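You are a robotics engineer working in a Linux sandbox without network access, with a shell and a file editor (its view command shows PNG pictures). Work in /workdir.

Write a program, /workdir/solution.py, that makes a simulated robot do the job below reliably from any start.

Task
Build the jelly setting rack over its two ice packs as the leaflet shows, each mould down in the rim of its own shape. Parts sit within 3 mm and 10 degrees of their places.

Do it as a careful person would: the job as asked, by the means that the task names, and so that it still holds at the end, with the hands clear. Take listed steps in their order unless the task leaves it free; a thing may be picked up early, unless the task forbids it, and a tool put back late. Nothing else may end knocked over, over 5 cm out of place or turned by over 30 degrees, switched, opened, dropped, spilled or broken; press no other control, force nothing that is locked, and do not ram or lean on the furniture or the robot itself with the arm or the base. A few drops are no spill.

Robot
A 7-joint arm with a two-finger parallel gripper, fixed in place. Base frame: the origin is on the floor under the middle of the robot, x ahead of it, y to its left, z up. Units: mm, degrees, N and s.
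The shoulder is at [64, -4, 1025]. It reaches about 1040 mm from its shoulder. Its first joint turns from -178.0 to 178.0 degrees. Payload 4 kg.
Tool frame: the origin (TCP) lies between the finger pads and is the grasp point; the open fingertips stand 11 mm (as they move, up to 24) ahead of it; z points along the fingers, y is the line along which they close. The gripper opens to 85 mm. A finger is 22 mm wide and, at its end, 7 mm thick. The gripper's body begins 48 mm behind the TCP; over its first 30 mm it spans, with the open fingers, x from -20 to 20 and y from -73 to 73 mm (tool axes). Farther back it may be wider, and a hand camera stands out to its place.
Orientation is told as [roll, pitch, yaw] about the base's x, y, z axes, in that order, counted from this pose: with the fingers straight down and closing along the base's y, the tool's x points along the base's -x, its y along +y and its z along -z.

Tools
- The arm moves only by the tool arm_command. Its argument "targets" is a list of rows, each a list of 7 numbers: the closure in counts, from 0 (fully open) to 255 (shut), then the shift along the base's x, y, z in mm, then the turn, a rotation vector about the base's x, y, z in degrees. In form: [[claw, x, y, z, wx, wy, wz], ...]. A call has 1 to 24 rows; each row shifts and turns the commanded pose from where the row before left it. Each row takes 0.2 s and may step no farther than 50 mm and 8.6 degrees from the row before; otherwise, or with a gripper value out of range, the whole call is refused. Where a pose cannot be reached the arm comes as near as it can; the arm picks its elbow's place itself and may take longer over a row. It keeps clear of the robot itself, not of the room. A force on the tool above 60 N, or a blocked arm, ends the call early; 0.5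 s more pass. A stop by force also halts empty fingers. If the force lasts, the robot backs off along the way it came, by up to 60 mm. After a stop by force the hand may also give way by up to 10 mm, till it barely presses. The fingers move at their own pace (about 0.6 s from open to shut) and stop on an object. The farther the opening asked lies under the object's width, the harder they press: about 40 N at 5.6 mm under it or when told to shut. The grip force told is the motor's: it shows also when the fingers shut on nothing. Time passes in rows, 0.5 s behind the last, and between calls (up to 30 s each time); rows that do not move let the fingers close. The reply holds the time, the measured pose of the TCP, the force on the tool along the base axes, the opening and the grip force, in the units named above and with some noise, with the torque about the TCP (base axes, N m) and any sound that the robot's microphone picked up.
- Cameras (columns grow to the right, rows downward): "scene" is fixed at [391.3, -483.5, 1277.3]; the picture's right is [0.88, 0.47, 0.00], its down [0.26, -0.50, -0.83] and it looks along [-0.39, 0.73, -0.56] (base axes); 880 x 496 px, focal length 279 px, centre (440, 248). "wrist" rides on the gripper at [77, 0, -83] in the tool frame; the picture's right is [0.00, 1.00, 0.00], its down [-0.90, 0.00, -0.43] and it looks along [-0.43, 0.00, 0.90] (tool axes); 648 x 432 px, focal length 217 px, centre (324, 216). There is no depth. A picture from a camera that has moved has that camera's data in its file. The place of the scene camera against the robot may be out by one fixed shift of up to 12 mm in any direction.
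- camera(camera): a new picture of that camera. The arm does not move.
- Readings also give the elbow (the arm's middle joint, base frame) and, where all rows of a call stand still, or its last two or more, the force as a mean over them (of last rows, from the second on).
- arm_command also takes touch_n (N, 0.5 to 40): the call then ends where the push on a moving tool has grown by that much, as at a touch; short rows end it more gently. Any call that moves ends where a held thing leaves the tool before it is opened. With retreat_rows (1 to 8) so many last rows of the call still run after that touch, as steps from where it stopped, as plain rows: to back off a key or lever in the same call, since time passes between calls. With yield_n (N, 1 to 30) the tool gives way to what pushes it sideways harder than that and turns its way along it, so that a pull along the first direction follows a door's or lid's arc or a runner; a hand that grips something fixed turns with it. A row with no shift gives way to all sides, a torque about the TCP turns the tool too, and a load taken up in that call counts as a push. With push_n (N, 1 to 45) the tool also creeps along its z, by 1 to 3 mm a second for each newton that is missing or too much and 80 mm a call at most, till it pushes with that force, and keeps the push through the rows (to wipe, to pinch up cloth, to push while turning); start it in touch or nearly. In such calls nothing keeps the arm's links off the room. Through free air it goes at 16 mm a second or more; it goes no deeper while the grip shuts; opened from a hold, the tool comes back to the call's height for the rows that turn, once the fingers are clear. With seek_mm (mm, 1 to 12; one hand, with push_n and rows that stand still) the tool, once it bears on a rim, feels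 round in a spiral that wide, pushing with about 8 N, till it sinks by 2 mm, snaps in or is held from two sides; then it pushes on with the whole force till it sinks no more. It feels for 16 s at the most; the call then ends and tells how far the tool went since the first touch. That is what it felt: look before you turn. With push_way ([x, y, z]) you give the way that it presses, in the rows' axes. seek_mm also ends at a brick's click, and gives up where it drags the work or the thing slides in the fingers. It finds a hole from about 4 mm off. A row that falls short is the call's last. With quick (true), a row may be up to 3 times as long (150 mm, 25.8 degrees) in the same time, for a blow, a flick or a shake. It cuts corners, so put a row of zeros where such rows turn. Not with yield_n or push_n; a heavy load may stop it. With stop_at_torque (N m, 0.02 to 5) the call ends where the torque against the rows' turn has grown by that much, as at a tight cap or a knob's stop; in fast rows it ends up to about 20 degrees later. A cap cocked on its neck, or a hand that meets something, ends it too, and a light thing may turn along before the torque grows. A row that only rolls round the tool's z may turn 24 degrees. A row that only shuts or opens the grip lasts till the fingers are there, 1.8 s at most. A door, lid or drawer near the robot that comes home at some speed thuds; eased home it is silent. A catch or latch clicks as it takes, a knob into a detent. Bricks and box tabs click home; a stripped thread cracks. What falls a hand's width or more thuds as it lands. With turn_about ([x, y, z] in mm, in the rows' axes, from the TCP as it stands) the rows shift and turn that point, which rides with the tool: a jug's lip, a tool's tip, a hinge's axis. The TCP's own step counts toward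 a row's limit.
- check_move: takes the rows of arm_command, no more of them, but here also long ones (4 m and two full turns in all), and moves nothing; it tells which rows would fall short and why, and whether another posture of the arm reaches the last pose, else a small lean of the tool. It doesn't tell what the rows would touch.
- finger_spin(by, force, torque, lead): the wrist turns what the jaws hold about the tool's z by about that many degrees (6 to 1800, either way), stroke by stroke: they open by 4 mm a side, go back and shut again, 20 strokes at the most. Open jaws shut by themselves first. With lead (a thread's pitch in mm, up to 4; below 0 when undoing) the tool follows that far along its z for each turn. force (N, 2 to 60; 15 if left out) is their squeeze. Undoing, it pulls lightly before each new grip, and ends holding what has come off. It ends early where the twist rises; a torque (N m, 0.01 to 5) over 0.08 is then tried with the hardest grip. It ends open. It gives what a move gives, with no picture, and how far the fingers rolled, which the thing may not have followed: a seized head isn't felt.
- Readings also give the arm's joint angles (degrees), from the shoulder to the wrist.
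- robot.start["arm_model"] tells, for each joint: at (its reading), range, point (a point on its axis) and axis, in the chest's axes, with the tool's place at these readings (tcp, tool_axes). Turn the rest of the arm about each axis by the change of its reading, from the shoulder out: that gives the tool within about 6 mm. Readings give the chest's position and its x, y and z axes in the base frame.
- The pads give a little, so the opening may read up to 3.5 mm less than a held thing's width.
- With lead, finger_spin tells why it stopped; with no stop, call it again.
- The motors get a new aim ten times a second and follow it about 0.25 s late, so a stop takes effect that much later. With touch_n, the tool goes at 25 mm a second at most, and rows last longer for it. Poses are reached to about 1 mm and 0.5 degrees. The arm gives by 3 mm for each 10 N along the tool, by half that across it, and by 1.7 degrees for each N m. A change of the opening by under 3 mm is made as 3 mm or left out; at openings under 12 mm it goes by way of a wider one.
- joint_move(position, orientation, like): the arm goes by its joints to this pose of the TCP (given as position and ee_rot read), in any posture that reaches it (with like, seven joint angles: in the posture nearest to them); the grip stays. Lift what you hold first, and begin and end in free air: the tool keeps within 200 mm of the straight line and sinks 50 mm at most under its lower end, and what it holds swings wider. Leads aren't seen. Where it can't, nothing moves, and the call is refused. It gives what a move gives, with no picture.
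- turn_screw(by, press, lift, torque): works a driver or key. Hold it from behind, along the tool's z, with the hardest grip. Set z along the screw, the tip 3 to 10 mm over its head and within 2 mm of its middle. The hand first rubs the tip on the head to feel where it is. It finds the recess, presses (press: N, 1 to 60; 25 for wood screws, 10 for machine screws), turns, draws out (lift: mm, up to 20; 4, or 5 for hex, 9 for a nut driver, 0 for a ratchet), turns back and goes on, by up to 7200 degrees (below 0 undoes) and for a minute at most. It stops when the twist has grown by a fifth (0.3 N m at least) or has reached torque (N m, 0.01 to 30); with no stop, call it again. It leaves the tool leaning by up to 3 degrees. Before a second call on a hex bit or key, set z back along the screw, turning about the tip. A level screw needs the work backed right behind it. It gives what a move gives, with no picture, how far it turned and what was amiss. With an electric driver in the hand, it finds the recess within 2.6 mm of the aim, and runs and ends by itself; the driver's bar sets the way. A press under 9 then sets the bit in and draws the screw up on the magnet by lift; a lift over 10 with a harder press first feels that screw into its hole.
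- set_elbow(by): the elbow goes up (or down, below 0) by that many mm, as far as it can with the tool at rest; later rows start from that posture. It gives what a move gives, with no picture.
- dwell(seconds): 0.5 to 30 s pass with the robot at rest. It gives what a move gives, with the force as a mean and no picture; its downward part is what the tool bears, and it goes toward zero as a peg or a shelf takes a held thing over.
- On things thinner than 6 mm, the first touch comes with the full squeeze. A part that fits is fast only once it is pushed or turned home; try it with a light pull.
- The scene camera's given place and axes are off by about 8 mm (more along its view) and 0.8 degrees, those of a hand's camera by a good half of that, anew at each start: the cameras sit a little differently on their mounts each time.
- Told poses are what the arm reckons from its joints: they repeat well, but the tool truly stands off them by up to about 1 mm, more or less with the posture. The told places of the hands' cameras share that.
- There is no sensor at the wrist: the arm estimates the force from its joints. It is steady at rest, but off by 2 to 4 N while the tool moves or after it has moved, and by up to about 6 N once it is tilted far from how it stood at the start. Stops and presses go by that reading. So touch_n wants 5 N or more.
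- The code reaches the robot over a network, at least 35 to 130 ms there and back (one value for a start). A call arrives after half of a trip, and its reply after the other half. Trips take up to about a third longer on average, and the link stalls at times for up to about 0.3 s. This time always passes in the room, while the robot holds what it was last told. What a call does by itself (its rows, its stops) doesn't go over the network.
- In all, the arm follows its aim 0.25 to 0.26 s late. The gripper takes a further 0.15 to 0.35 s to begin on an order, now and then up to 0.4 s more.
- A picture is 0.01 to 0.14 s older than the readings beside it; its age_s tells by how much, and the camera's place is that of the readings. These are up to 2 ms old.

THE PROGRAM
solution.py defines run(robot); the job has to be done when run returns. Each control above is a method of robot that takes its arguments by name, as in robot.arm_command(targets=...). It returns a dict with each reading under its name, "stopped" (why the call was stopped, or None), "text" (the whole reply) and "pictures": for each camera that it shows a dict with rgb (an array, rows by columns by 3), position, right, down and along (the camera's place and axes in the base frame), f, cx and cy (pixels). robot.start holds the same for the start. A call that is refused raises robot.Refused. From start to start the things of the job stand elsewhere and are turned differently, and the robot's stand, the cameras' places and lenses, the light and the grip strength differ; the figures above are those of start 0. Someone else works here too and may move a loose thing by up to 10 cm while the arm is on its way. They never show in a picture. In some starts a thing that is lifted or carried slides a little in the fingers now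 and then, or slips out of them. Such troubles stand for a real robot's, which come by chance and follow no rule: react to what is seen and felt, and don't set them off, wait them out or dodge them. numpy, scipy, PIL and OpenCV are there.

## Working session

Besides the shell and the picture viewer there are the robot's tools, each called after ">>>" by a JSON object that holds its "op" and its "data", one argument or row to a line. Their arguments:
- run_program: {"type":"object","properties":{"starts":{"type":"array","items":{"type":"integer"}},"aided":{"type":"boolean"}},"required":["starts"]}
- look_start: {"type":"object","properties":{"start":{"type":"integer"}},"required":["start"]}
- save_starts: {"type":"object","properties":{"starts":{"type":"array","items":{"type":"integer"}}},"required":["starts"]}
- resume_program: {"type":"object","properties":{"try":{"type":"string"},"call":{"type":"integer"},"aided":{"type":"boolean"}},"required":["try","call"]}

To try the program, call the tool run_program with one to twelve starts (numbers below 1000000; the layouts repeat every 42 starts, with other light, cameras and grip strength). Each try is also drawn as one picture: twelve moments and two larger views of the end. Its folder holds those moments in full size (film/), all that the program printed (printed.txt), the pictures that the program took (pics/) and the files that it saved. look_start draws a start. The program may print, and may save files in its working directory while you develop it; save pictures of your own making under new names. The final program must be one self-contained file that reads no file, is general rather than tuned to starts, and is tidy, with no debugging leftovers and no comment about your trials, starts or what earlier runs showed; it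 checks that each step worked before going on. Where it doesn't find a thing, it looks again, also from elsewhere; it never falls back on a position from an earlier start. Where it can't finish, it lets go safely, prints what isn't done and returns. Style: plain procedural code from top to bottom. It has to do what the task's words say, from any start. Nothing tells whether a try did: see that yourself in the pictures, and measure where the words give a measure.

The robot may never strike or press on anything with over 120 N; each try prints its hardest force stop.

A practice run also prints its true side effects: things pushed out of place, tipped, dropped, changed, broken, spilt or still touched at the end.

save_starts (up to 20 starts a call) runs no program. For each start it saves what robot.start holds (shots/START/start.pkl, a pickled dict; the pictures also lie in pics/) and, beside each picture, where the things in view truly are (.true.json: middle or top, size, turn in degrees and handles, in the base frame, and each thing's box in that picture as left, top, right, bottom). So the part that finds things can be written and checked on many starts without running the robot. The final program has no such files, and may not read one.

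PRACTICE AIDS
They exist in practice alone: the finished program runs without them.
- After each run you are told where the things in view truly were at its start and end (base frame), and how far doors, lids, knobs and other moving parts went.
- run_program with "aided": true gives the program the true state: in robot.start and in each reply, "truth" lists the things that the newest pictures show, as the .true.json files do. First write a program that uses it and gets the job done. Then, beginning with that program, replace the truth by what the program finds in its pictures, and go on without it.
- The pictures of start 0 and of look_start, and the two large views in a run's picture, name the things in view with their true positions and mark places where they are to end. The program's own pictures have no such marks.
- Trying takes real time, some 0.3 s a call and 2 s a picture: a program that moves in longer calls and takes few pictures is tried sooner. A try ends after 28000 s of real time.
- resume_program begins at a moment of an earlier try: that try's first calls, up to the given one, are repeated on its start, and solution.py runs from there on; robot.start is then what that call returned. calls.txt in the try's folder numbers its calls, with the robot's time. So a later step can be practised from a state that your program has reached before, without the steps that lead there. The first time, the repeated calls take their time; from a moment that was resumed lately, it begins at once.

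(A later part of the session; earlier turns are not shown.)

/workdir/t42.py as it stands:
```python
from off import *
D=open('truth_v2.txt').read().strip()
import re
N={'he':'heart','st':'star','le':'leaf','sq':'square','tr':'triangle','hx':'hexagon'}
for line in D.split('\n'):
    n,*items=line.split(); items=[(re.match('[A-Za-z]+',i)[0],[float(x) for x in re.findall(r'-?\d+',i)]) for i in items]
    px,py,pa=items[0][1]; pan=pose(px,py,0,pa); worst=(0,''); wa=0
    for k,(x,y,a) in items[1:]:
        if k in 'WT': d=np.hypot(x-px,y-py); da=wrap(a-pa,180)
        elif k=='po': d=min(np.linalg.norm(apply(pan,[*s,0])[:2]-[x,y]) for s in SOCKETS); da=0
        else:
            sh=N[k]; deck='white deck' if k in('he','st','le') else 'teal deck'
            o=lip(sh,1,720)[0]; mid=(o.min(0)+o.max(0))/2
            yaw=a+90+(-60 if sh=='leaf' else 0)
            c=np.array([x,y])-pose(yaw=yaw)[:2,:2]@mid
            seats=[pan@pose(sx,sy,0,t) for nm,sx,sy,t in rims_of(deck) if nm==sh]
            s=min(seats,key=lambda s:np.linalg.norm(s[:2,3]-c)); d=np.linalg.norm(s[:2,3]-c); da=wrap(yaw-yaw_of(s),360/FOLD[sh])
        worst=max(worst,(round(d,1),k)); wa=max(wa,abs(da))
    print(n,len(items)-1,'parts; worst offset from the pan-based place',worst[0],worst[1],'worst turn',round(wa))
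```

>>> {"op": "run_program", "data": {
  "starts": [1024,1025,1026,1027,1028,1029,1030,1031]
}}

```text
start 1024: the program ran to its end; ended at 744 s after 480 calls; force stops 0; side effects: none; picture: runs/046_start1024/film.png
truly, at the start (base frame, mm): ice pan middle [691.0, 180.0, 759.0], turned -84.0 degrees; flat ice pack middle [508.0, 259.0, 753.0], turned -87.0 degrees; flat ice pack middle [512.0, 183.0, 753.0], turned -87.0 degrees; mould deck middle [572.0, 465.0, 761.0], turned -90.0 degrees; deep heart mould middle [616.0, -91.0, 755.0], turned -85.0 degrees; deep heart mould middle [542.0, -97.0, 755.0], turned -85.0 degrees; deep star mould middle [555.0, -246.0, 755.0], turned -85.0 degrees; deep star mould middle [691.0, -84.0, 755.0], turned -85.0 degrees; deep leaf mould middle [702.0, -234.0, 755.0], turned -85.0 degrees; deep leaf mould middle [628.0, -240.0, 755.0], turned -85.0 degrees; mould deck middle [728.0, 464.0, 761.0], turned -90.0 degrees; deep square mould middle [771.0, -153.0, 755.0], turned -85.0 degrees; deep square mould middle [696.0, -159.0, 755.0], turned -85.0 degrees; deep triangle mould middle [551.0, -171.0, 755.0], turned -85.0 degrees; deep triangle mould middle [769.0, -78.0, 755.0], turned -85.0 degrees; deep hexagon mould middle [621.0, -165.0, 755.0], turned -85.0 degrees
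truly, at the end (base frame, mm): ice pan middle [691.0, 180.0, 759.0], turned -84.0 degrees; mould deck middle [691.0, 180.0, 786.0], turned -84.0 degrees; deep heart mould middle [660.0, 119.0, 783.0], turned 97.0 degrees; deep star mould middle [656.0, 177.0, 783.0], turned -48.0 degrees; deep leaf mould middle [648.0, 234.0, 783.0], turned -83.0 degrees; mould deck middle [691.0, 180.0, 846.0], turned -83.0 degrees; deep square mould middle [722.0, 241.0, 843.0], turned -83.0 degrees; deep square mould middle [661.0, 118.0, 843.0], turned -83.0 degrees; deep triangle mould middle [656.0, 180.0, 843.0], turned -23.0 degrees; deep triangle mould middle [733.0, 185.0, 843.0], turned -85.0 degrees; deep hexagon mould middle [648.0, 233.0, 843.0], turned -83.0 degrees; deep hexagon mould middle [735.0, 127.0, 843.0], turned -84.0 degrees; rack leg middle [735.0, 283.0, 803.0], turned -81.0 degrees; rack leg middle [757.0, 89.0, 803.0], turned -81.0 degrees; rack leg middle [625.0, 271.0, 803.0], turned -81.0 degrees; rack leg middle [647.0, 76.0, 803.0], turned -80.0 degrees
The rack is built.

start 1025: the program ran to its end; ended at 736 s after 469 calls; force stops 0; side effects: none; picture: runs/046_start1025/film.png
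truly, at the start (base frame, mm): ice pan middle [564.0, 342.0, 759.0], turned -90.0 degrees; flat ice pack middle [379.0, 413.0, 753.0], turned -89.0 degrees; flat ice pack middle [379.0, 337.0, 753.0], turned -89.0 degrees; mould deck middle [398.0, 644.0, 761.0], turned -94.0 degrees; deep heart mould middle [490.0, 83.0, 755.0], turned -90.0 degrees; deep heart mould middle [415.0, 83.0, 755.0], turned -90.0 degrees; deep star mould middle [416.0, -67.0, 755.0], turned -90.0 degrees; deep star mould middle [566.0, 83.0, 755.0], turned -90.0 degrees; deep leaf mould middle [564.0, -67.0, 755.0], turned -90.0 degrees; deep leaf mould middle [489.0, -67.0, 755.0], turned -90.0 degrees; mould deck middle [554.0, 634.0, 761.0], turned -94.0 degrees; deep square mould middle [639.0, 8.0, 755.0], turned -90.0 degrees; deep square mould middle [564.0, 8.0, 755.0], turned -90.0 degrees; deep triangle mould middle [418.0, 8.0, 755.0], turned -90.0 degrees; deep triangle mould middle [644.0, 83.0, 755.0], turned -90.0 degrees; deep hexagon mould middle [489.0, 8.0, 755.0], turned -90.0 degrees
truly, at the end (base frame, mm): ice pan middle [564.0, 342.0, 759.0], turned -90.0 degrees; mould deck middle [564.0, 342.0, 786.0], turned -90.0 degrees; deep heart mould middle [526.0, 284.0, 783.0], turned 90.0 degrees; deep star mould middle [529.0, 344.0, 783.0], turned -54.0 degrees; deep leaf mould middle [527.0, 400.0, 783.0], turned -90.0 degrees; mould deck middle [564.0, 342.0, 846.0], turned -90.0 degrees; deep square mould middle [601.0, 400.0, 843.0], turned -90.0 degrees; deep square mould middle [527.0, 284.0, 843.0], turned -90.0 degrees; deep triangle mould middle [529.0, 347.0, 843.0], turned -30.0 degrees; deep triangle mould middle [606.0, 342.0, 843.0], turned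 -90.0 degrees; deep hexagon mould middle [601.0, 285.0, 843.0], turned -30.0 degrees; deep hexagon mould middle [527.0, 400.0, 843.0], turned -90.0 degrees; rack leg middle [509.0, 245.0, 803.0], turned -89.0 degrees; rack leg middle [619.0, 244.0, 803.0], turned -80.0 degrees; rack leg middle [510.0, 440.0, 803.0], turned -89.0 degrees; rack leg middle [619.0, 440.0, 803.0], turned -89.0 degrees
The rack is built.

start 1026: the program ran to its end; ended at 754 s after 472 calls; force stops 0; side effects: none; picture: runs/046_start1026/film.png
truly, at the start (base frame, mm): ice pan middle [749.0, 204.0, 759.0], turned -99.0 degrees; flat ice pack middle [559.0, 318.0, 753.0], turned -95.0 degrees; flat ice pack middle [552.0, 242.0, 753.0], turned -95.0 degrees; mould deck middle [541.0, 524.0, 761.0], turned -91.0 degrees; deep heart mould middle [633.0, -30.0, 755.0], turned -87.0 degrees; deep heart mould middle [558.0, -34.0, 755.0], turned -87.0 degrees; deep star mould middle [565.0, -184.0, 755.0], turned -87.0 degrees; deep star mould middle [708.0, -27.0, 755.0], turned -87.0 degrees; deep leaf mould middle [713.0, -177.0, 755.0], turned -87.0 degrees; deep leaf mould middle [638.0, -180.0, 755.0], turned -87.0 degrees; mould deck middle [697.0, 521.0, 761.0], turned -91.0 degrees; deep square mould middle [784.0, -98.0, 755.0], turned -87.0 degrees; deep square mould middle [710.0, -102.0, 755.0], turned -87.0 degrees; deep triangle mould middle [564.0, -108.0, 755.0], turned -87.0 degrees; deep triangle mould middle [785.0, -23.0, 755.0], turned -87.0 degrees; deep hexagon mould middle [635.0, -105.0, 755.0], turned -87.0 degrees
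truly, at the end (base frame, mm): ice pan middle [749.0, 204.0, 759.0], turned -99.0 degrees; mould deck middle [749.0, 203.0, 786.0], turned -99.0 degrees; deep heart mould middle [703.0, 153.0, 783.0], turned 80.0 degrees; deep star mould middle [714.0, 210.0, 783.0], turned -63.0 degrees; deep leaf mould middle [723.0, 266.0, 783.0], turned -99.0 degrees; mould deck middle [750.0, 204.0, 846.0], turned -100.0 degrees; deep square mould middle [704.0, 153.0, 843.0], turned -100.0 degrees; deep square mould middle [795.0, 255.0, 843.0], turned -99.0 degrees; deep triangle mould middle [783.0, 201.0, 843.0], turned 21.0 degrees; deep triangle mould middle [716.0, 213.0, 843.0], turned -40.0 degrees; deep hexagon mould middle [776.0, 140.0, 843.0], turned -99.0 degrees; deep hexagon mould middle [722.0, 267.0, 843.0], turned -100.0 degrees; rack leg middle [788.0, 98.0, 803.0], turned -105.0 degrees; rack leg middle [712.0, 309.0, 803.0], turned -105.0 degrees; rack leg middle [820.0, 291.0, 803.0], turned -105.0 degrees; rack leg middle [679.0, 116.0, 803.0], turned -105.0 degrees
The rack is built.

start 1027: the program ran to its end; ended at 833 s after 501 calls; force stops 0; side effects: none; picture: runs/046_start1027/film.png
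truly, at the start (base frame, mm): ice pan middle [701.0, 206.0, 759.0], turned -92.0 degrees; flat ice pack middle [500.0, 317.0, 753.0], turned -90.0 degrees; flat ice pack middle [500.0, 241.0, 753.0], turned -90.0 degrees; mould deck middle [491.0, 536.0, 761.0], turned -91.0 degrees; deep heart mould middle [589.0, -21.0, 755.0], turned -90.0 degrees; deep heart mould middle [514.0, -21.0, 755.0], turned -90.0 degrees; deep star mould middle [516.0, -172.0, 755.0], turned -90.0 degrees; deep star mould middle [664.0, -20.0, 755.0], turned -90.0 degrees; deep leaf mould middle [664.0, -170.0, 755.0], turned -90.0 degrees; deep leaf mould middle [589.0, -171.0, 755.0], turned -90.0 degrees; mould deck middle [647.0, 532.0, 761.0], turned -91.0 degrees; deep square mould middle [738.0, -95.0, 755.0], turned -90.0 degrees; deep square mould middle [663.0, -95.0, 755.0], turned -90.0 degrees; deep triangle mould middle [518.0, -96.0, 755.0], turned -90.0 degrees; deep triangle mould middle [742.0, -20.0, 755.0], turned -90.0 degrees; deep hexagon mould middle [588.0, -96.0, 755.0], turned -90.0 degrees
truly, at the end (base frame, mm): ice pan middle [701.0, 206.0, 759.0], turned -92.0 degrees; mould deck middle [701.0, 206.0, 786.0], turned -92.0 degrees; deep heart mould middle [662.0, 149.0, 783.0], turned 88.0 degrees; deep star mould middle [665.0, 208.0, 783.0], turned -56.0 degrees; deep leaf mould middle [665.0, 265.0, 783.0], turned -92.0 degrees; mould deck middle [701.0, 206.0, 846.0], turned -92.0 degrees; deep square mould middle [740.0, 263.0, 843.0], turned -92.0 degrees; deep square mould middle [662.0, 148.0, 843.0], turned -92.0 degrees; deep triangle mould middle [666.0, 210.0, 843.0], turned -32.0 degrees; deep triangle mould middle [742.0, 205.0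, 843.0], turned -91.0 degrees; deep hexagon mould middle [736.0, 147.0, 843.0], turned -91.0 degrees; deep hexagon mould middle [666.0, 265.0, 843.0], turned -92.0 degrees; rack leg middle [752.0, 106.0, 803.0], turned -92.0 degrees; rack leg middle [642.0, 110.0, 803.0], turned -92.0 degrees; rack leg middle [759.0, 302.0, 803.0], turned -92.0 degrees; rack leg middle [648.0, 306.0, 803.0], turned -92.0 degrees
Setback: the white deck has slipped.
The white deck has slipped out of the fingers.
Setback: the teal deck has slipped.
The teal deck has slipped out of the fingers.
The rack is built.

start 1028: the program ran to its end; ended at 747 s after 467 calls; force stops 0; side effects: none; picture: runs/046_start1028/film.png
truly, at the start (base frame, mm): ice pan middle [670.0, 222.0, 759.0], turned -108.0 degrees; flat ice pack middle [459.0, 322.0, 753.0], turned -86.0 degrees; flat ice pack middle [464.0, 246.0, 753.0], turned -86.0 degrees; mould deck middle [528.0, 572.0, 761.0], turned -95.0 degrees; deep heart mould middle [578.0, -1.0, 755.0], turned -94.0 degrees; deep heart mould middle [503.0, 4.0, 755.0], turned -94.0 degrees; deep star mould middle [492.0, -145.0, 755.0], turned -94.0 degrees; deep star mould middle [653.0, -7.0, 755.0], turned -94.0 degrees; deep leaf mould middle [640.0, -156.0, 755.0], turned -94.0 degrees; deep leaf mould middle [565.0, -151.0, 755.0], turned -94.0 degrees; mould deck middle [683.0, 558.0, 761.0], turned -95.0 degrees; deep square mould middle [720.0, -87.0, 755.0], turned -94.0 degrees; deep square mould middle [646.0, -81.0, 755.0], turned -94.0 degrees; deep triangle mould middle [500.0, -71.0, 755.0], turned -94.0 degrees; deep triangle mould middle [730.0, -12.0, 755.0], turned -94.0 degrees; deep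 hexagon mould middle [571.0, -76.0, 755.0], turned -94.0 degrees
truly, at the end (base frame, mm): ice pan middle [670.0, 222.0, 759.0], turned -108.0 degrees; mould deck middle [670.0, 222.0, 786.0], turned -108.0 degrees; deep heart mould middle [616.0, 178.0, 783.0], turned 72.0 degrees; deep star mould middle [636.0, 233.0, 783.0], turned -72.0 degrees; deep leaf mould middle [653.0, 288.0, 783.0], turned -108.0 degrees; mould deck middle [670.0, 222.0, 846.0], turned -108.0 degrees; deep square mould middle [723.0, 266.0, 843.0], turned -107.0 degrees; deep square mould middle [618.0, 178.0, 843.0], turned -108.0 degrees; deep triangle mould middle [638.0, 236.0, 843.0], turned -49.0 degrees; deep triangle mould middle [710.0, 210.0, 843.0], turned -108.0 degrees; deep hexagon mould middle [688.0, 156.0, 843.0], turned -107.0 degrees; deep hexagon mould middle [652.0, 289.0, 843.0], turned -108.0 degrees; rack leg middle [752.0, 298.0, 803.0], turned -105.0 degrees; rack leg middle [692.0, 112.0, 803.0], turned -104.0 degrees; rack leg middle [648.0, 332.0, 803.0], turned -74.0 degrees; rack leg middle [588.0, 145.0, 803.0], turned -74.0 degrees
The rack is built.

start 1029: the program ran to its end; ended at 760 s after 480 calls; force stops 0; side effects: none; picture: runs/046_start1029/film.png
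truly, at the start (base frame, mm): ice pan middle [681.0, 272.0, 759.0], turned -100.0 degrees; flat ice pack middle [480.0, 358.0, 753.0], turned -90.0 degrees; flat ice pack middle [480.0, 282.0, 753.0], turned -90.0 degrees; mould deck middle [532.0, 586.0, 761.0], turned -87.0 degrees; deep heart mould middle [583.0, 26.0, 755.0], turned -98.0 degrees; deep heart mould middle [508.0, 36.0, 755.0], turned -98.0 degrees; deep star mould middle [489.0, -113.0, 755.0], turned -98.0 degrees; deep star mould middle [658.0, 16.0, 755.0], turned -98.0 degrees; deep leaf mould middle [636.0, -132.0, 755.0], turned -98.0 degrees; deep leaf mould middle [562.0, -122.0, 755.0], turned -98.0 degrees; mould deck middle [688.0, 595.0, 761.0], turned -87.0 degrees; deep square mould middle [720.0, -67.0, 755.0], turned -98.0 degrees; deep square mould middle [646.0, -58.0, 755.0], turned -98.0 degrees; deep triangle mould middle [502.0, -38.0, 755.0], turned -98.0 degrees; deep triangle mould middle [735.0, 6.0, 755.0], turned -98.0 degrees; deep hexagon mould middle [572.0, -48.0, 755.0], turned -98.0 degrees
truly, at the end (base frame, mm): ice pan middle [681.0, 272.0, 759.0], turned -100.0 degrees; mould deck middle [681.0, 271.0, 786.0], turned -100.0 degrees; deep heart mould middle [634.0, 221.0, 783.0], turned 80.0 degrees; deep star mould middle [646.0, 279.0, 783.0], turned -64.0 degrees; deep leaf mould middle [655.0, 335.0, 783.0], turned -99.0 degrees; mould deck middle [681.0, 271.0, 846.0], turned -100.0 degrees; deep square mould middle [727.0, 322.0, 843.0], turned -101.0 degrees; deep square mould middle [635.0, 221.0, 843.0], turned -101.0 degrees; deep triangle mould middle [648.0, 281.0, 843.0], turned -41.0 degrees; deep triangle mould middle [722.0, 264.0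, 843.0], turned -100.0 degrees; deep hexagon mould middle [655.0, 334.0, 843.0], turned -100.0 degrees; deep hexagon mould middle [707.0, 208.0, 843.0], turned -100.0 degrees; rack leg middle [752.0, 358.0, 803.0], turned -70.0 degrees; rack leg middle [609.0, 184.0, 803.0], turned -100.0 degrees; rack leg middle [644.0, 378.0, 803.0], turned -100.0 degrees; rack leg middle [718.0, 165.0, 803.0], turned -101.0 degrees
The rack is built.

start 1030: the program ran to its end; ended at 813 s after 487 calls; force stops 0; side effects: none; picture: runs/046_start1030/film.png
truly, at the start (base frame, mm): ice pan middle [596.0, 264.0, 759.0], turned -82.0 degrees; flat ice pack middle [430.0, 358.0, 753.0], turned -90.0 degrees; flat ice pack middle [430.0, 282.0, 753.0], turned -90.0 degrees; mould deck middle [457.0, 596.0, 761.0], turned -96.0 degrees; deep heart mould middle [527.0, 33.0, 755.0], turned -95.0 degrees; deep heart mould middle [453.0, 39.0, 755.0], turned -95.0 degrees; deep star mould middle [440.0, -111.0, 755.0], turned -95.0 degrees; deep star mould middle [603.0, 26.0, 755.0], turned -95.0 degrees; deep leaf mould middle [588.0, -123.0, 755.0], turned -95.0 degrees; deep leaf mould middle [513.0, -117.0, 755.0], turned -95.0 degrees; mould deck middle [612.0, 579.0, 761.0], turned -96.0 degrees; deep square mould middle [669.0, -55.0, 755.0], turned -95.0 degrees; deep square mould middle [594.0, -48.0, 755.0], turned -95.0 degrees; deep triangle mould middle [449.0, -36.0, 755.0], turned -95.0 degrees; deep triangle mould middle [680.0, 19.0, 755.0], turned -95.0 degrees; deep hexagon mould middle [520.0, -42.0, 755.0], turned -95.0 degrees
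truly, at the end (base frame, mm): ice pan middle [596.0, 264.0, 759.0], turned -82.0 degrees; mould deck middle [595.0, 264.0, 786.0], turned -82.0 degrees; mould deck middle [596.0, 264.0, 846.0], turned -82.0 degrees; deep square mould middle [623.0, 327.0, 843.0], turned -82.0 degrees; deep square mould middle [568.0, 202.0, 843.0], turned -82.0 degrees; deep triangle mould middle [561.0, 263.0, 843.0], turned -22.0 degrees; deep triangle mould middle [637.0, 271.0, 843.0], turned -82.0 degrees; deep hexagon mould middle [641.0, 212.0, 843.0], turned -82.0 degrees; deep hexagon mould middle [551.0, 317.0, 843.0], turned -82.0 degrees; rack leg middle [636.0, 369.0, 803.0], turned -82.0 degrees; rack leg middle [555.0, 159.0, 803.0], turned -81.0 degrees; rack leg middle [663.0, 174.0, 803.0], turned -82.0 degrees; rack leg middle [527.0, 353.0, 803.0], turned -81.0 degrees; ice tray middle [430.0, 270.0, 748.0], turned -90.0 degrees; shapes tray middle [557.0, -45.0, 748.0], turned -95.0 degrees; leaflet middle [864.0, 308.0, 873.0], turned -86.0 degrees
Setback: the teal deck has slipped.
The teal deck has slipped out of the fingers.
The rack is built.

start 1031: the program ran to its end; ended at 755 s after 470 calls; force stops 0; side effects: none; picture: runs/046_start1031/film.png
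truly, at the start (base frame, mm): ice pan middle [743.0, 312.0, 759.0], turned -80.0 degrees; flat ice pack middle [537.0, 406.0, 753.0], turned -95.0 degrees; flat ice pack middle [531.0, 330.0, 753.0], turned -95.0 degrees; mould deck middle [566.0, 638.0, 761.0], turned -92.0 degrees; deep heart mould middle [619.0, 66.0, 755.0], turned -88.0 degrees; deep heart mould middle [544.0, 63.0, 755.0], turned -88.0 degrees; deep star mould middle [551.0, -87.0, 755.0], turned -88.0 degrees; deep star mould middle [695.0, 69.0, 755.0], turned -88.0 degrees; deep leaf mould middle [699.0, -81.0, 755.0], turned -88.0 degrees; deep leaf mould middle [624.0, -84.0, 755.0], turned -88.0 degrees; mould deck middle [722.0, 633.0, 761.0], turned -92.0 degrees; deep square mould middle [771.0, -3.0, 755.0], turned -88.0 degrees; deep square mould middle [696.0, -6.0, 755.0], turned -88.0 degrees; deep triangle mould middle [551.0, -12.0, 755.0], turned -88.0 degrees; deep triangle mould middle [772.0, 72.0, 755.0], turned -88.0 degrees; deep hexagon mould middle [621.0, -9.0, 755.0], turned -88.0 degrees
truly, at the end (base frame, mm): ice pan middle [743.0, 312.0, 759.0], turned -80.0 degrees; mould deck middle [742.0, 312.0, 786.0], turned -80.0 degrees; deep heart mould middle [716.0, 249.0, 783.0], turned 100.0 degrees; deep star mould middle [708.0, 305.0, 783.0], turned -116.0 degrees; deep leaf mould middle [790.0, 261.0, 783.0], turned -80.0 degrees; deep leaf mould middle [696.0, 362.0, 783.0], turned -78.0 degrees; mould deck middle [742.0, 312.0, 846.0], turned -80.0 degrees; deep square mould middle [769.0, 375.0, 843.0], turned -80.0 degrees; deep square mould middle [717.0, 248.0, 843.0], turned -80.0 degrees; deep triangle mould middle [708.0, 310.0, 843.0], turned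 -20.0 degrees; deep triangle mould middle [783.0, 319.0, 843.0], turned -77.0 degrees; deep hexagon mould middle [789.0, 262.0, 843.0], turned -140.0 degrees; deep hexagon mould middle [695.0, 362.0, 843.0], turned -80.0 degrees; rack leg middle [813.0, 225.0, 803.0], turned -75.0 degrees; rack leg middle [705.0, 206.0, 803.0], turned -85.0 degrees; rack leg middle [780.0, 418.0, 803.0], turned -84.0 degrees
The rack is built.
```

```bash
cd /workdir && cat >> truth_v2.txt <<'E'
1024 P691,180,-84 W691,180,-84 he660,119,97 st656,177,-48 le648,234,-83 T691,180,-83 sq722,241,-83 sq661,118,-83 tr656,180,-23 tr733,185,-85 hx648,233,-83 hx735,127,-84 po735,283,0 po757,89,0 po625,271,0 po647,76,0
1025 P564,342,-90 W564,342,-90 he526,284,90 st529,344,-54 le527,400,-90 T564,342,-90 sq601,400,-90 sq527,284,-90 tr529,347,-30 tr606,342,-90 hx601,285,-30 hx527,400,-90 po509,245,0 po619,244,0 po510,440,0 po619,440,0
1026 P749,204,-99 W749,203,-99 he703,153,80 st714,210,-63 le723,266,-99 T750,204,-100 sq704,153,-100 sq795,255,-99 tr783,201,21 tr716,213,-40 hx776,140,-99 hx722,267,-100 po788,98,0 po712,309,0 po820,291,0 po679,116,0
1027 P701,206,-92 W701,206,-92 he662,149,88 st665,208,-56 le665,265,-92 T701,206,-92 sq740,263,-92 sq662,148,-92 tr666,210,-32 tr742,205,-91 hx736,147,-91 hx666,265,-92 po752,106,0 po642,110,0 po759,302,0 po648,306,0
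1028 P670,222,-108 W670,222,-108 he616,178,72 st636,233,-72 le653,288,-108 T670,222,-108 sq723,266,-107 sq618,178,-108 tr638,236,-49 tr710,210,-108 hx688,156,-107 hx652,289,-108 po752,298,0 po692,112,0 po648,332,0 po588,145,0
1029 P681,272,-100 W681,271,-100 he634,221,80 st646,279,-64 le655,335,-99 T681,271,-100 sq727,322,-101 sq635,221,-101 tr648,281,-41 tr722,264,-100 hx655,334,-100 hx707,208,-100 po752,358,0 po609,184,0 po644,378,0 po718,165,0
1030 P596,264,-82 W595,264,-82 T596,264,-82 sq623,327,-82 sq568,202,-82 tr561,263,-22 tr637,271,-82 hx641,212,-82 hx551,317,-82 po636,369,0 po555,159,0 po663,174,0 po527,353,0
1031 P743,312,-80 W742,312,-80 he716,249,100 st708,305,-116 le790,261,-80 le696,362,-78 T742,312,-80 sq769,375,-80 sq717,248,-80 tr708,310,-20 tr783,319,-77 hx789,262,-140 hx695,362,-80 po813,225,0 po705,206,0 po780,418,0
E
python3 t42.py | tail -8
```

```text
1024 15 parts; worst offset from the pan-based place 1.4 hx worst turn 1
1025 15 parts; worst offset from the pan-based place 1.3 st worst turn 0
1026 15 parts; worst offset from the pan-based place 2.0 po worst turn 1
1027 15 parts; worst offset from the pan-based place 1.5 po worst turn 1
1028 15 parts; worst offset from the pan-based place 1.1 st worst turn 1
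1029 15 parts; worst offset from the pan-based place 1.6 hx worst turn 1
1030 12 parts; worst offset from the pan-based place 1.6 sq worst turn 0
1031 15 parts; worst offset from the pan-based place 1.6 hx worst turn 3
```

>>> {"op": "run_program", "data": {
  "starts": [1032,1033,1034,1035,1036,1037,1038,1039,1040]
}}

```text
start 1032: the program ran to its end; ended at 743 s after 465 calls; force stops 0; side effects: none; picture: runs/047_start1032/film.png
truly, at the start (base frame, mm): ice pan middle [669.0, 253.0, 759.0], turned -103.0 degrees; flat ice pack middle [458.0, 361.0, 753.0], turned -91.0 degrees; flat ice pack middle [457.0, 285.0, 753.0], turned -91.0 degrees; mould deck middle [521.0, 605.0, 761.0], turned -91.0 degrees; deep heart mould middle [574.0, 45.0, 755.0], turned -90.0 degrees; deep heart mould middle [499.0, 45.0, 755.0], turned -90.0 degrees; deep star mould middle [499.0, -105.0, 755.0], turned -90.0 degrees; deep star mould middle [649.0, 45.0, 755.0], turned -90.0 degrees; deep leaf mould middle [648.0, -105.0, 755.0], turned -90.0 degrees; deep leaf mould middle [573.0, -105.0, 755.0], turned -90.0 degrees; mould deck middle [677.0, 602.0, 761.0], turned -91.0 degrees; deep square mould middle [723.0, -30.0, 755.0], turned -90.0 degrees; deep square mould middle [648.0, -30.0, 755.0], turned -90.0 degrees; deep triangle mould middle [502.0, -30.0, 755.0], turned -90.0 degrees; deep triangle mould middle [727.0, 45.0, 755.0], turned -90.0 degrees; deep hexagon mould middle [573.0, -30.0, 755.0], turned -90.0 degrees
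truly, at the end (base frame, mm): ice pan middle [669.0, 253.0, 759.0], turned -103.0 degrees; mould deck middle [668.0, 253.0, 786.0], turned -103.0 degrees; deep heart mould middle [619.0, 205.0, 783.0], turned 77.0 degrees; deep star mould middle [633.0, 261.0, 783.0], turned -67.0 degrees; deep leaf mould middle [645.0, 317.0, 783.0], turned -103.0 degrees; mould deck middle [668.0, 253.0, 846.0], turned -103.0 degrees; deep square mould middle [716.0, 301.0, 843.0], turned -102.0 degrees; deep square mould middle [620.0, 204.0, 843.0], turned -102.0 degrees; deep triangle mould middle [635.0, 264.0, 843.0], turned -43.0 degrees; deep triangle mould middle [708.0, 243.0, 843.0], turned -102.0 degrees; deep hexagon mould middle [645.0, 317.0, 843.0], turned -103.0 degrees; deep hexagon mould middle [692.0, 187.0, 843.0], turned -102.0 degrees; rack leg middle [636.0, 360.0, 803.0], turned -104.0 degrees; rack leg middle [593.0, 169.0, 803.0], turned -104.0 degrees; rack leg middle [744.0, 336.0, 803.0], turned -104.0 degrees; rack leg middle [700.0, 145.0, 803.0], turned -104.0 degrees
The rack is built.

start 1033: the program ran to its end; ended at 720 s after 454 calls; force stops 0; side effects: none; picture: runs/047_start1033/film.png
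truly, at the start (base frame, mm): ice pan middle [628.0, 215.0, 759.0], turned 98.0 degrees; flat ice pack middle [444.0, 312.0, 753.0], turned -88.0 degrees; flat ice pack middle [447.0, 236.0, 753.0], turned -88.0 degrees; mould deck middle [459.0, 546.0, 761.0], turned -86.0 degrees; deep heart mould middle [538.0, -3.0, 755.0], turned -91.0 degrees; deep heart mould middle [463.0, -1.0, 755.0], turned -91.0 degrees; deep star mould middle [460.0, -151.0, 755.0], turned -91.0 degrees; deep star mould middle [613.0, -5.0, 755.0], turned -91.0 degrees; deep leaf mould middle [609.0, -154.0, 755.0], turned -91.0 degrees; deep leaf mould middle [534.0, -153.0, 755.0], turned -91.0 degrees; mould deck middle [615.0, 557.0, 761.0], turned -86.0 degrees; deep square mould middle [685.0, -81.0, 755.0], turned -91.0 degrees; deep square mould middle [610.0, -79.0, 755.0], turned -91.0 degrees; deep triangle mould middle [465.0, -76.0, 755.0], turned -91.0 degrees; deep triangle mould middle [691.0, -6.0, 755.0], turned -91.0 degrees; deep hexagon mould middle [535.0, -78.0, 755.0], turned -91.0 degrees
truly, at the end (base frame, mm): ice pan middle [628.0, 215.0, 759.0], turned 98.0 degrees; mould deck middle [628.0, 215.0, 786.0], turned -82.0 degrees; deep heart mould middle [599.0, 153.0, 783.0], turned 98.0 degrees; deep star mould middle [594.0, 210.0, 783.0], turned -46.0 degrees; deep leaf mould middle [584.0, 268.0, 783.0], turned -82.0 degrees; mould deck middle [628.0, 215.0, 846.0], turned -82.0 degrees; deep square mould middle [600.0, 153.0, 843.0], turned -83.0 degrees; deep square mould middle [658.0, 278.0, 843.0], turned -82.0 degrees; deep triangle mould middle [593.0, 214.0, 843.0], turned -23.0 degrees; deep triangle mould middle [669.0, 221.0, 843.0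], turned -82.0 degrees; deep hexagon mould middle [673.0, 163.0, 843.0], turned -83.0 degrees; deep hexagon mould middle [584.0, 268.0, 843.0], turned -82.0 degrees; rack leg middle [587.0, 111.0, 803.0], turned -77.0 degrees; rack leg middle [561.0, 305.0, 803.0], turned -80.0 degrees; rack leg middle [696.0, 125.0, 803.0], turned -80.0 degrees; rack leg middle [670.0, 319.0, 803.0], turned -80.0 degrees
The rack is built.

start 1034: the program ran to its end; ended at 710 s after 461 calls; force stops 0; side effects: none; picture: runs/047_start1034/film.png
truly, at the start (base frame, mm): ice pan middle [626.0, 255.0, 759.0], turned 96.0 degrees; flat ice pack middle [451.0, 374.0, 753.0], turned -91.0 degrees; flat ice pack middle [450.0, 298.0, 753.0], turned -91.0 degrees; mould deck middle [470.0, 595.0, 761.0], turned -86.0 degrees; deep heart mould middle [522.0, 27.0, 755.0], turned -92.0 degrees; deep heart mould middle [447.0, 29.0, 755.0], turned -92.0 degrees; deep star mould middle [443.0, -121.0, 755.0], turned -92.0 degrees; deep star mould middle [597.0, 24.0, 755.0], turned -92.0 degrees; deep leaf mould middle [592.0, -125.0, 755.0], turned -92.0 degrees; deep leaf mould middle [517.0, -123.0, 755.0], turned -92.0 degrees; mould deck middle [626.0, 606.0, 761.0], turned -86.0 degrees; deep square mould middle [669.0, -52.0, 755.0], turned -92.0 degrees; deep square mould middle [594.0, -50.0, 755.0], turned -92.0 degrees; deep triangle mould middle [448.0, -46.0, 755.0], turned -92.0 degrees; deep triangle mould middle [675.0, 23.0, 755.0], turned -92.0 degrees; deep hexagon mould middle [519.0, -48.0, 755.0], turned -92.0 degrees
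truly, at the end (base frame, mm): ice pan middle [626.0, 255.0, 759.0], turned 96.0 degrees; mould deck middle [627.0, 255.0, 786.0], turned -84.0 degrees; deep heart mould middle [595.0, 194.0, 783.0], turned 96.0 degrees; deep star mould middle [591.0, 252.0, 783.0], turned -48.0 degrees; deep leaf mould middle [583.0, 309.0, 783.0], turned -83.0 degrees; deep leaf mould middle [669.0, 202.0, 783.0], turned -83.0 degrees; mould deck middle [626.0, 256.0, 846.0], turned -84.0 degrees; deep square mould middle [596.0, 194.0, 843.0], turned -83.0 degrees; deep square mould middle [657.0, 317.0, 843.0], turned -84.0 degrees; deep triangle mould middle [591.0, 255.0, 843.0], turned -24.0 degrees; deep triangle mould middle [668.0, 260.0, 843.0], turned -84.0 degrees; deep hexagon mould middle [669.0, 202.0, 843.0], turned -84.0 degrees; deep hexagon mould middle [584.0, 309.0, 843.0], turned -84.0 degrees; rack leg middle [692.0, 164.0, 803.0], turned -83.0 degrees; rack leg middle [561.0, 347.0, 803.0], turned -84.0 degrees; rack leg middle [670.0, 359.0, 803.0], turned -84.0 degrees
The rack is built.

start 1035: the program ran to its end; ended at 735 s after 457 calls; force stops 0; side effects: none; picture: runs/047_start1035/film.png
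truly, at the start (base frame, mm): ice pan middle [567.0, 177.0, 759.0], turned -88.0 degrees; flat ice pack middle [397.0, 256.0, 753.0], turned -88.0 degrees; flat ice pack middle [399.0, 180.0, 753.0], turned -88.0 degrees; mould deck middle [417.0, 506.0, 761.0], turned -93.0 degrees; deep heart mould middle [467.0, -53.0, 755.0], turned -87.0 degrees; deep heart mould middle [392.0, -57.0, 755.0], turned -87.0 degrees; deep star mould middle [399.0, -207.0, 755.0], turned -87.0 degrees; deep star mould middle [542.0, -50.0, 755.0], turned -87.0 degrees; deep leaf mould middle [547.0, -200.0, 755.0], turned -87.0 degrees; deep leaf mould middle [472.0, -203.0, 755.0], turned -87.0 degrees; mould deck middle [573.0, 498.0, 761.0], turned -93.0 degrees; deep square mould middle [618.0, -122.0, 755.0], turned -87.0 degrees; deep square mould middle [543.0, -125.0, 755.0], turned -87.0 degrees; deep triangle mould middle [398.0, -131.0, 755.0], turned -87.0 degrees; deep triangle mould middle [619.0, -47.0, 755.0], turned -87.0 degrees; deep hexagon mould middle [468.0, -128.0, 755.0], turned -87.0 degrees
truly, at the end (base frame, mm): ice pan middle [567.0, 177.0, 759.0], turned -88.0 degrees; mould deck middle [566.0, 177.0, 786.0], turned -88.0 degrees; deep heart mould middle [531.0, 117.0, 783.0], turned 92.0 degrees; deep star mould middle [531.0, 176.0, 783.0], turned -51.0 degrees; deep leaf mould middle [527.0, 234.0, 783.0], turned -88.0 degrees; mould deck middle [566.0, 176.0, 846.0], turned -88.0 degrees; deep square mould middle [602.0, 237.0, 843.0], turned -88.0 degrees; deep square mould middle [532.0, 117.0, 843.0], turned -87.0 degrees; deep triangle mould middle [531.0, 180.0, 843.0], turned -28.0 degrees; deep triangle mould middle [608.0, 178.0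, 843.0], turned -88.0 degrees; deep hexagon mould middle [527.0, 234.0, 843.0], turned -87.0 degrees; deep hexagon mould middle [606.0, 119.0, 843.0], turned -88.0 degrees; rack leg middle [515.0, 76.0, 803.0], turned -86.0 degrees; rack leg middle [507.0, 272.0, 803.0], turned -86.0 degrees; rack leg middle [625.0, 81.0, 803.0], turned -86.0 degrees; rack leg middle [617.0, 277.0, 803.0], turned -86.0 degrees
The rack is built.

start 1036: the program ran to its end; ended at 740 s after 456 calls; force stops 0; side effects: none; picture: runs/047_start1036/film.png
truly, at the start (base frame, mm): ice pan middle [687.0, 208.0, 759.0], turned -86.0 degrees; flat ice pack middle [522.0, 322.0, 753.0], turned -94.0 degrees; flat ice pack middle [516.0, 246.0, 753.0], turned -94.0 degrees; mould deck middle [547.0, 544.0, 761.0], turned -91.0 degrees; deep heart mould middle [622.0, -18.0, 755.0], turned -90.0 degrees; deep heart mould middle [547.0, -19.0, 755.0], turned -90.0 degrees; deep star mould middle [548.0, -169.0, 755.0], turned -90.0 degrees; deep star mould middle [698.0, -18.0, 755.0], turned -90.0 degrees; deep leaf mould middle [697.0, -168.0, 755.0], turned -90.0 degrees; deep leaf mould middle [622.0, -168.0, 755.0], turned -90.0 degrees; mould deck middle [703.0, 540.0, 761.0], turned -91.0 degrees; deep square mould middle [771.0, -92.0, 755.0], turned -90.0 degrees; deep square mould middle [696.0, -93.0, 755.0], turned -90.0 degrees; deep triangle mould middle [551.0, -93.0, 755.0], turned -90.0 degrees; deep triangle mould middle [775.0, -17.0, 755.0], turned -90.0 degrees; deep hexagon mould middle [621.0, -93.0, 755.0], turned -90.0 degrees
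truly, at the end (base frame, mm): ice pan middle [687.0, 208.0, 759.0], turned -86.0 degrees; mould deck middle [687.0, 208.0, 786.0], turned -86.0 degrees; deep heart mould middle [654.0, 147.0, 783.0], turned 94.0 degrees; deep star mould middle [652.0, 206.0, 783.0], turned -50.0 degrees; deep leaf mould middle [646.0, 263.0, 783.0], turned -86.0 degrees; mould deck middle [687.0, 208.0, 846.0], turned -86.0 degrees; deep square mould middle [721.0, 269.0, 843.0], turned -86.0 degrees; deep square mould middle [655.0, 147.0, 843.0], turned -86.0 degrees; deep triangle mould middle [653.0, 209.0, 843.0], turned -26.0 degrees; deep triangle mould middle [729.0, 211.0, 843.0], turned -86.0 degrees; deep hexagon mould middle [729.0, 153.0, 843.0], turned -85.0 degrees; deep hexagon mould middle [646.0, 263.0, 843.0], turned -85.0 degrees; rack leg middle [749.0, 115.0, 803.0], turned -90.0 degrees; rack leg middle [625.0, 301.0, 803.0], turned -90.0 degrees; rack leg middle [734.0, 310.0, 803.0], turned -90.0 degrees; rack leg middle [639.0, 106.0, 803.0], turned -90.0 degrees
The rack is built.

start 1037: the program ran to its end; ended at 771 s after 496 calls; force stops 0; side effects: none; picture: runs/047_start1037/film.png
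truly, at the start (base frame, mm): ice pan middle [608.0, 306.0, 759.0], turned -75.0 degrees; flat ice pack middle [430.0, 408.0, 753.0], turned -90.0 degrees; flat ice pack middle [430.0, 332.0, 753.0], turned -90.0 degrees; mould deck middle [452.0, 631.0, 761.0], turned -96.0 degrees; deep heart mould middle [527.0, 89.0, 755.0], turned -89.0 degrees; deep heart mould middle [452.0, 88.0, 755.0], turned -89.0 degrees; deep star mould middle [456.0, -63.0, 755.0], turned -89.0 degrees; deep star mould middle [603.0, 91.0, 755.0], turned -89.0 degrees; deep leaf mould middle [604.0, -59.0, 755.0], turned -89.0 degrees; deep leaf mould middle [529.0, -61.0, 755.0], turned -89.0 degrees; mould deck middle [607.0, 615.0, 761.0], turned -96.0 degrees; deep square mould middle [678.0, 17.0, 755.0], turned -89.0 degrees; deep square mould middle [603.0, 16.0, 755.0], turned -89.0 degrees; deep triangle mould middle [457.0, 13.0, 755.0], turned -89.0 degrees; deep triangle mould middle [680.0, 92.0, 755.0], turned -89.0 degrees; deep hexagon mould middle [528.0, 14.0, 755.0], turned -89.0 degrees
truly, at the end (base frame, mm): ice pan middle [608.0, 306.0, 759.0], turned -75.0 degrees; mould deck middle [608.0, 305.0, 786.0], turned -75.0 degrees; mould deck middle [608.0, 306.0, 846.0], turned -76.0 degrees; deep square mould middle [630.0, 372.0, 843.0], turned -76.0 degrees; deep square mould middle [586.0, 241.0, 843.0], turned -76.0 degrees; deep triangle mould middle [576.0, 294.0, 843.0], turned -136.0 degrees; deep triangle mould middle [648.0, 317.0, 843.0], turned -76.0 degrees; deep hexagon mould middle [658.0, 259.0, 843.0], turned -16.0 degrees; deep hexagon mould middle [558.0, 353.0, 843.0], turned -76.0 degrees; rack leg middle [579.0, 197.0, 803.0], turned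 -75.0 degrees; rack leg middle [636.0, 414.0, 803.0], turned -45.0 degrees; rack leg middle [530.0, 386.0, 803.0], turned -75.0 degrees; rack leg middle [686.0, 225.0, 803.0], turned -76.0 degrees; shapes tray middle [565.0, 15.0, 748.0], turned -89.0 degrees; ice tray middle [430.0, 320.0, 748.0], turned -90.0 degrees; leaflet middle [861.0, 334.0, 873.0], turned -89.0 degrees
Setback: the jaws missed the leaf.
The rack is built.

start 1038: the program ran to its end; ended at 750 s after 480 calls; force stops 0; side effects: none; picture: runs/047_start1038/film.png
truly, at the start (base frame, mm): ice pan middle [621.0, 261.0, 759.0], turned -102.0 degrees; flat ice pack middle [434.0, 365.0, 753.0], turned -88.0 degrees; flat ice pack middle [437.0, 289.0, 753.0], turned -88.0 degrees; mould deck middle [457.0, 608.0, 761.0], turned -93.0 degrees; deep heart mould middle [517.0, 36.0, 755.0], turned -91.0 degrees; deep heart mould middle [442.0, 37.0, 755.0], turned -91.0 degrees; deep star mould middle [440.0, -113.0, 755.0], turned -91.0 degrees; deep star mould middle [593.0, 34.0, 755.0], turned -91.0 degrees; deep leaf mould middle [588.0, -116.0, 755.0], turned -91.0 degrees; deep leaf mould middle [513.0, -114.0, 755.0], turned -91.0 degrees; mould deck middle [613.0, 601.0, 761.0], turned -93.0 degrees; deep square mould middle [664.0, -42.0, 755.0], turned -91.0 degrees; deep square mould middle [589.0, -41.0, 755.0], turned -91.0 degrees; deep triangle mould middle [444.0, -38.0, 755.0], turned -91.0 degrees; deep triangle mould middle [670.0, 33.0, 755.0], turned -91.0 degrees; deep hexagon mould middle [514.0, -39.0, 755.0], turned -91.0 degrees
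truly, at the end (base frame, mm): ice pan middle [621.0, 261.0, 759.0], turned -102.0 degrees; mould deck middle [620.0, 260.0, 786.0], turned -101.0 degrees; deep heart mould middle [572.0, 211.0, 783.0], turned 78.0 degrees; deep star mould middle [585.0, 268.0, 783.0], turned -65.0 degrees; deep leaf mould middle [645.0, 197.0, 783.0], turned -101.0 degrees; mould deck middle [621.0, 260.0, 846.0], turned -102.0 degrees; deep square mould middle [573.0, 210.0, 843.0], turned -101.0 degrees; deep square mould middle [668.0, 309.0, 843.0], turned -101.0 degrees; deep triangle mould middle [587.0, 271.0, 843.0], turned -41.0 degrees; deep triangle mould middle [662.0, 252.0, 843.0], turned -101.0 degrees; deep hexagon mould middle [645.0, 196.0, 843.0], turned -101.0 degrees; deep hexagon mould middle [595.0, 324.0, 843.0], turned -102.0 degrees; rack leg middle [585.0, 367.0, 803.0], turned -99.0 degrees; rack leg middle [547.0, 175.0, 803.0], turned -99.0 degrees; rack leg middle [693.0, 345.0, 803.0], turned -69.0 degrees; rack leg middle [655.0, 153.0, 803.0], turned -99.0 degrees
Setback: the jaws missed the triangle.
The rack is built.

start 1039: the program ran to its end; ended at 730 s after 473 calls; force stops 0; side effects: none; picture: runs/047_start1039/film.png
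truly, at the start (base frame, mm): ice pan middle [549.0, 321.0, 759.0], turned -89.0 degrees; flat ice pack middle [394.0, 411.0, 753.0], turned -96.0 degrees; flat ice pack middle [387.0, 335.0, 753.0], turned -96.0 degrees; mould deck middle [417.0, 640.0, 761.0], turned -81.0 degrees; deep heart mould middle [486.0, 105.0, 755.0], turned -91.0 degrees; deep heart mould middle [411.0, 106.0, 755.0], turned -91.0 degrees; deep star mould middle [410.0, -44.0, 755.0], turned -91.0 degrees; deep star mould middle [562.0, 104.0, 755.0], turned -91.0 degrees; deep leaf mould middle [559.0, -45.0, 755.0], turned -91.0 degrees; deep leaf mould middle [484.0, -45.0, 755.0], turned -91.0 degrees; mould deck middle [571.0, 665.0, 761.0], turned -81.0 degrees; deep square mould middle [634.0, 29.0, 755.0], turned -91.0 degrees; deep square mould middle [559.0, 30.0, 755.0], turned -91.0 degrees; deep triangle mould middle [414.0, 31.0, 755.0], turned -91.0 degrees; deep triangle mould middle [640.0, 104.0, 755.0], turned -91.0 degrees; deep hexagon mould middle [484.0, 30.0, 755.0], turned -91.0 degrees
truly, at the end (base frame, mm): ice pan middle [549.0, 321.0, 759.0], turned -89.0 degrees; mould deck middle [549.0, 321.0, 786.0], turned -89.0 degrees; deep heart mould middle [512.0, 262.0, 783.0], turned 91.0 degrees; deep star mould middle [514.0, 321.0, 783.0], turned -53.0 degrees; deep leaf mould middle [510.0, 378.0, 783.0], turned -89.0 degrees; mould deck middle [548.0, 321.0, 846.0], turned -89.0 degrees; deep square mould middle [513.0, 262.0, 843.0], turned -89.0 degrees; deep square mould middle [585.0, 380.0, 843.0], turned -89.0 degrees; deep triangle mould middle [514.0, 324.0, 843.0], turned -29.0 degrees; deep triangle mould middle [591.0, 323.0, 843.0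], turned -89.0 degrees; deep hexagon mould middle [511.0, 378.0, 843.0], turned -89.0 degrees; deep hexagon mould middle [587.0, 264.0, 843.0], turned -29.0 degrees; rack leg middle [605.0, 224.0, 803.0], turned -95.0 degrees; rack leg middle [601.0, 420.0, 803.0], turned -95.0 degrees; rack leg middle [492.0, 418.0, 803.0], turned -95.0 degrees; rack leg middle [495.0, 222.0, 803.0], turned -87.0 degrees
The rack is built.

start 1040: the program ran to its end; ended at 729 s after 479 calls; force stops 0; side effects: none; picture: runs/047_start1040/film.png
truly, at the start (base frame, mm): ice pan middle [618.0, 245.0, 759.0], turned -88.0 degrees; flat ice pack middle [416.0, 360.0, 753.0], turned -88.0 degrees; flat ice pack middle [420.0, 284.0, 753.0], turned -88.0 degrees; mould deck middle [466.0, 604.0, 761.0], turned -94.0 degrees; deep heart mould middle [536.0, 44.0, 755.0], turned -89.0 degrees; deep heart mould middle [461.0, 43.0, 755.0], turned -89.0 degrees; deep star mould middle [463.0, -107.0, 755.0], turned -89.0 degrees; deep star mould middle [611.0, 45.0, 755.0], turned -89.0 degrees; deep leaf mould middle [611.0, -104.0, 755.0], turned -89.0 degrees; deep leaf mould middle [536.0, -106.0, 755.0], turned -89.0 degrees; mould deck middle [622.0, 593.0, 761.0], turned -94.0 degrees; deep square mould middle [685.0, -28.0, 755.0], turned -89.0 degrees; deep square mould middle [610.0, -29.0, 755.0], turned -89.0 degrees; deep triangle mould middle [465.0, -31.0, 755.0], turned -89.0 degrees; deep triangle mould middle [689.0, 47.0, 755.0], turned -89.0 degrees; deep hexagon mould middle [535.0, -31.0, 755.0], turned -89.0 degrees
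truly, at the end (base frame, mm): ice pan middle [618.0, 245.0, 759.0], turned -88.0 degrees; mould deck middle [618.0, 245.0, 786.0], turned -88.0 degrees; deep heart mould middle [583.0, 186.0, 783.0], turned 91.0 degrees; deep star mould middle [584.0, 244.0, 783.0], turned -51.0 degrees; deep leaf mould middle [580.0, 302.0, 783.0], turned -87.0 degrees; mould deck middle [618.0, 245.0, 846.0], turned -88.0 degrees; deep square mould middle [653.0, 304.0, 843.0], turned -88.0 degrees; deep square mould middle [584.0, 186.0, 843.0], turned -88.0 degrees; deep triangle mould middle [583.0, 248.0, 843.0], turned -27.0 degrees; deep triangle mould middle [660.0, 247.0, 843.0], turned -87.0 degrees; deep hexagon mould middle [579.0, 302.0, 843.0], turned -27.0 degrees; deep hexagon mould middle [657.0, 189.0, 843.0], turned -147.0 degrees; rack leg middle [568.0, 145.0, 803.0], turned -85.0 degrees; rack leg middle [560.0, 341.0, 803.0], turned -85.0 degrees; rack leg middle [669.0, 346.0, 803.0], turned -86.0 degrees; rack leg middle [677.0, 150.0, 803.0], turned -86.0 degrees
The rack is built.
```

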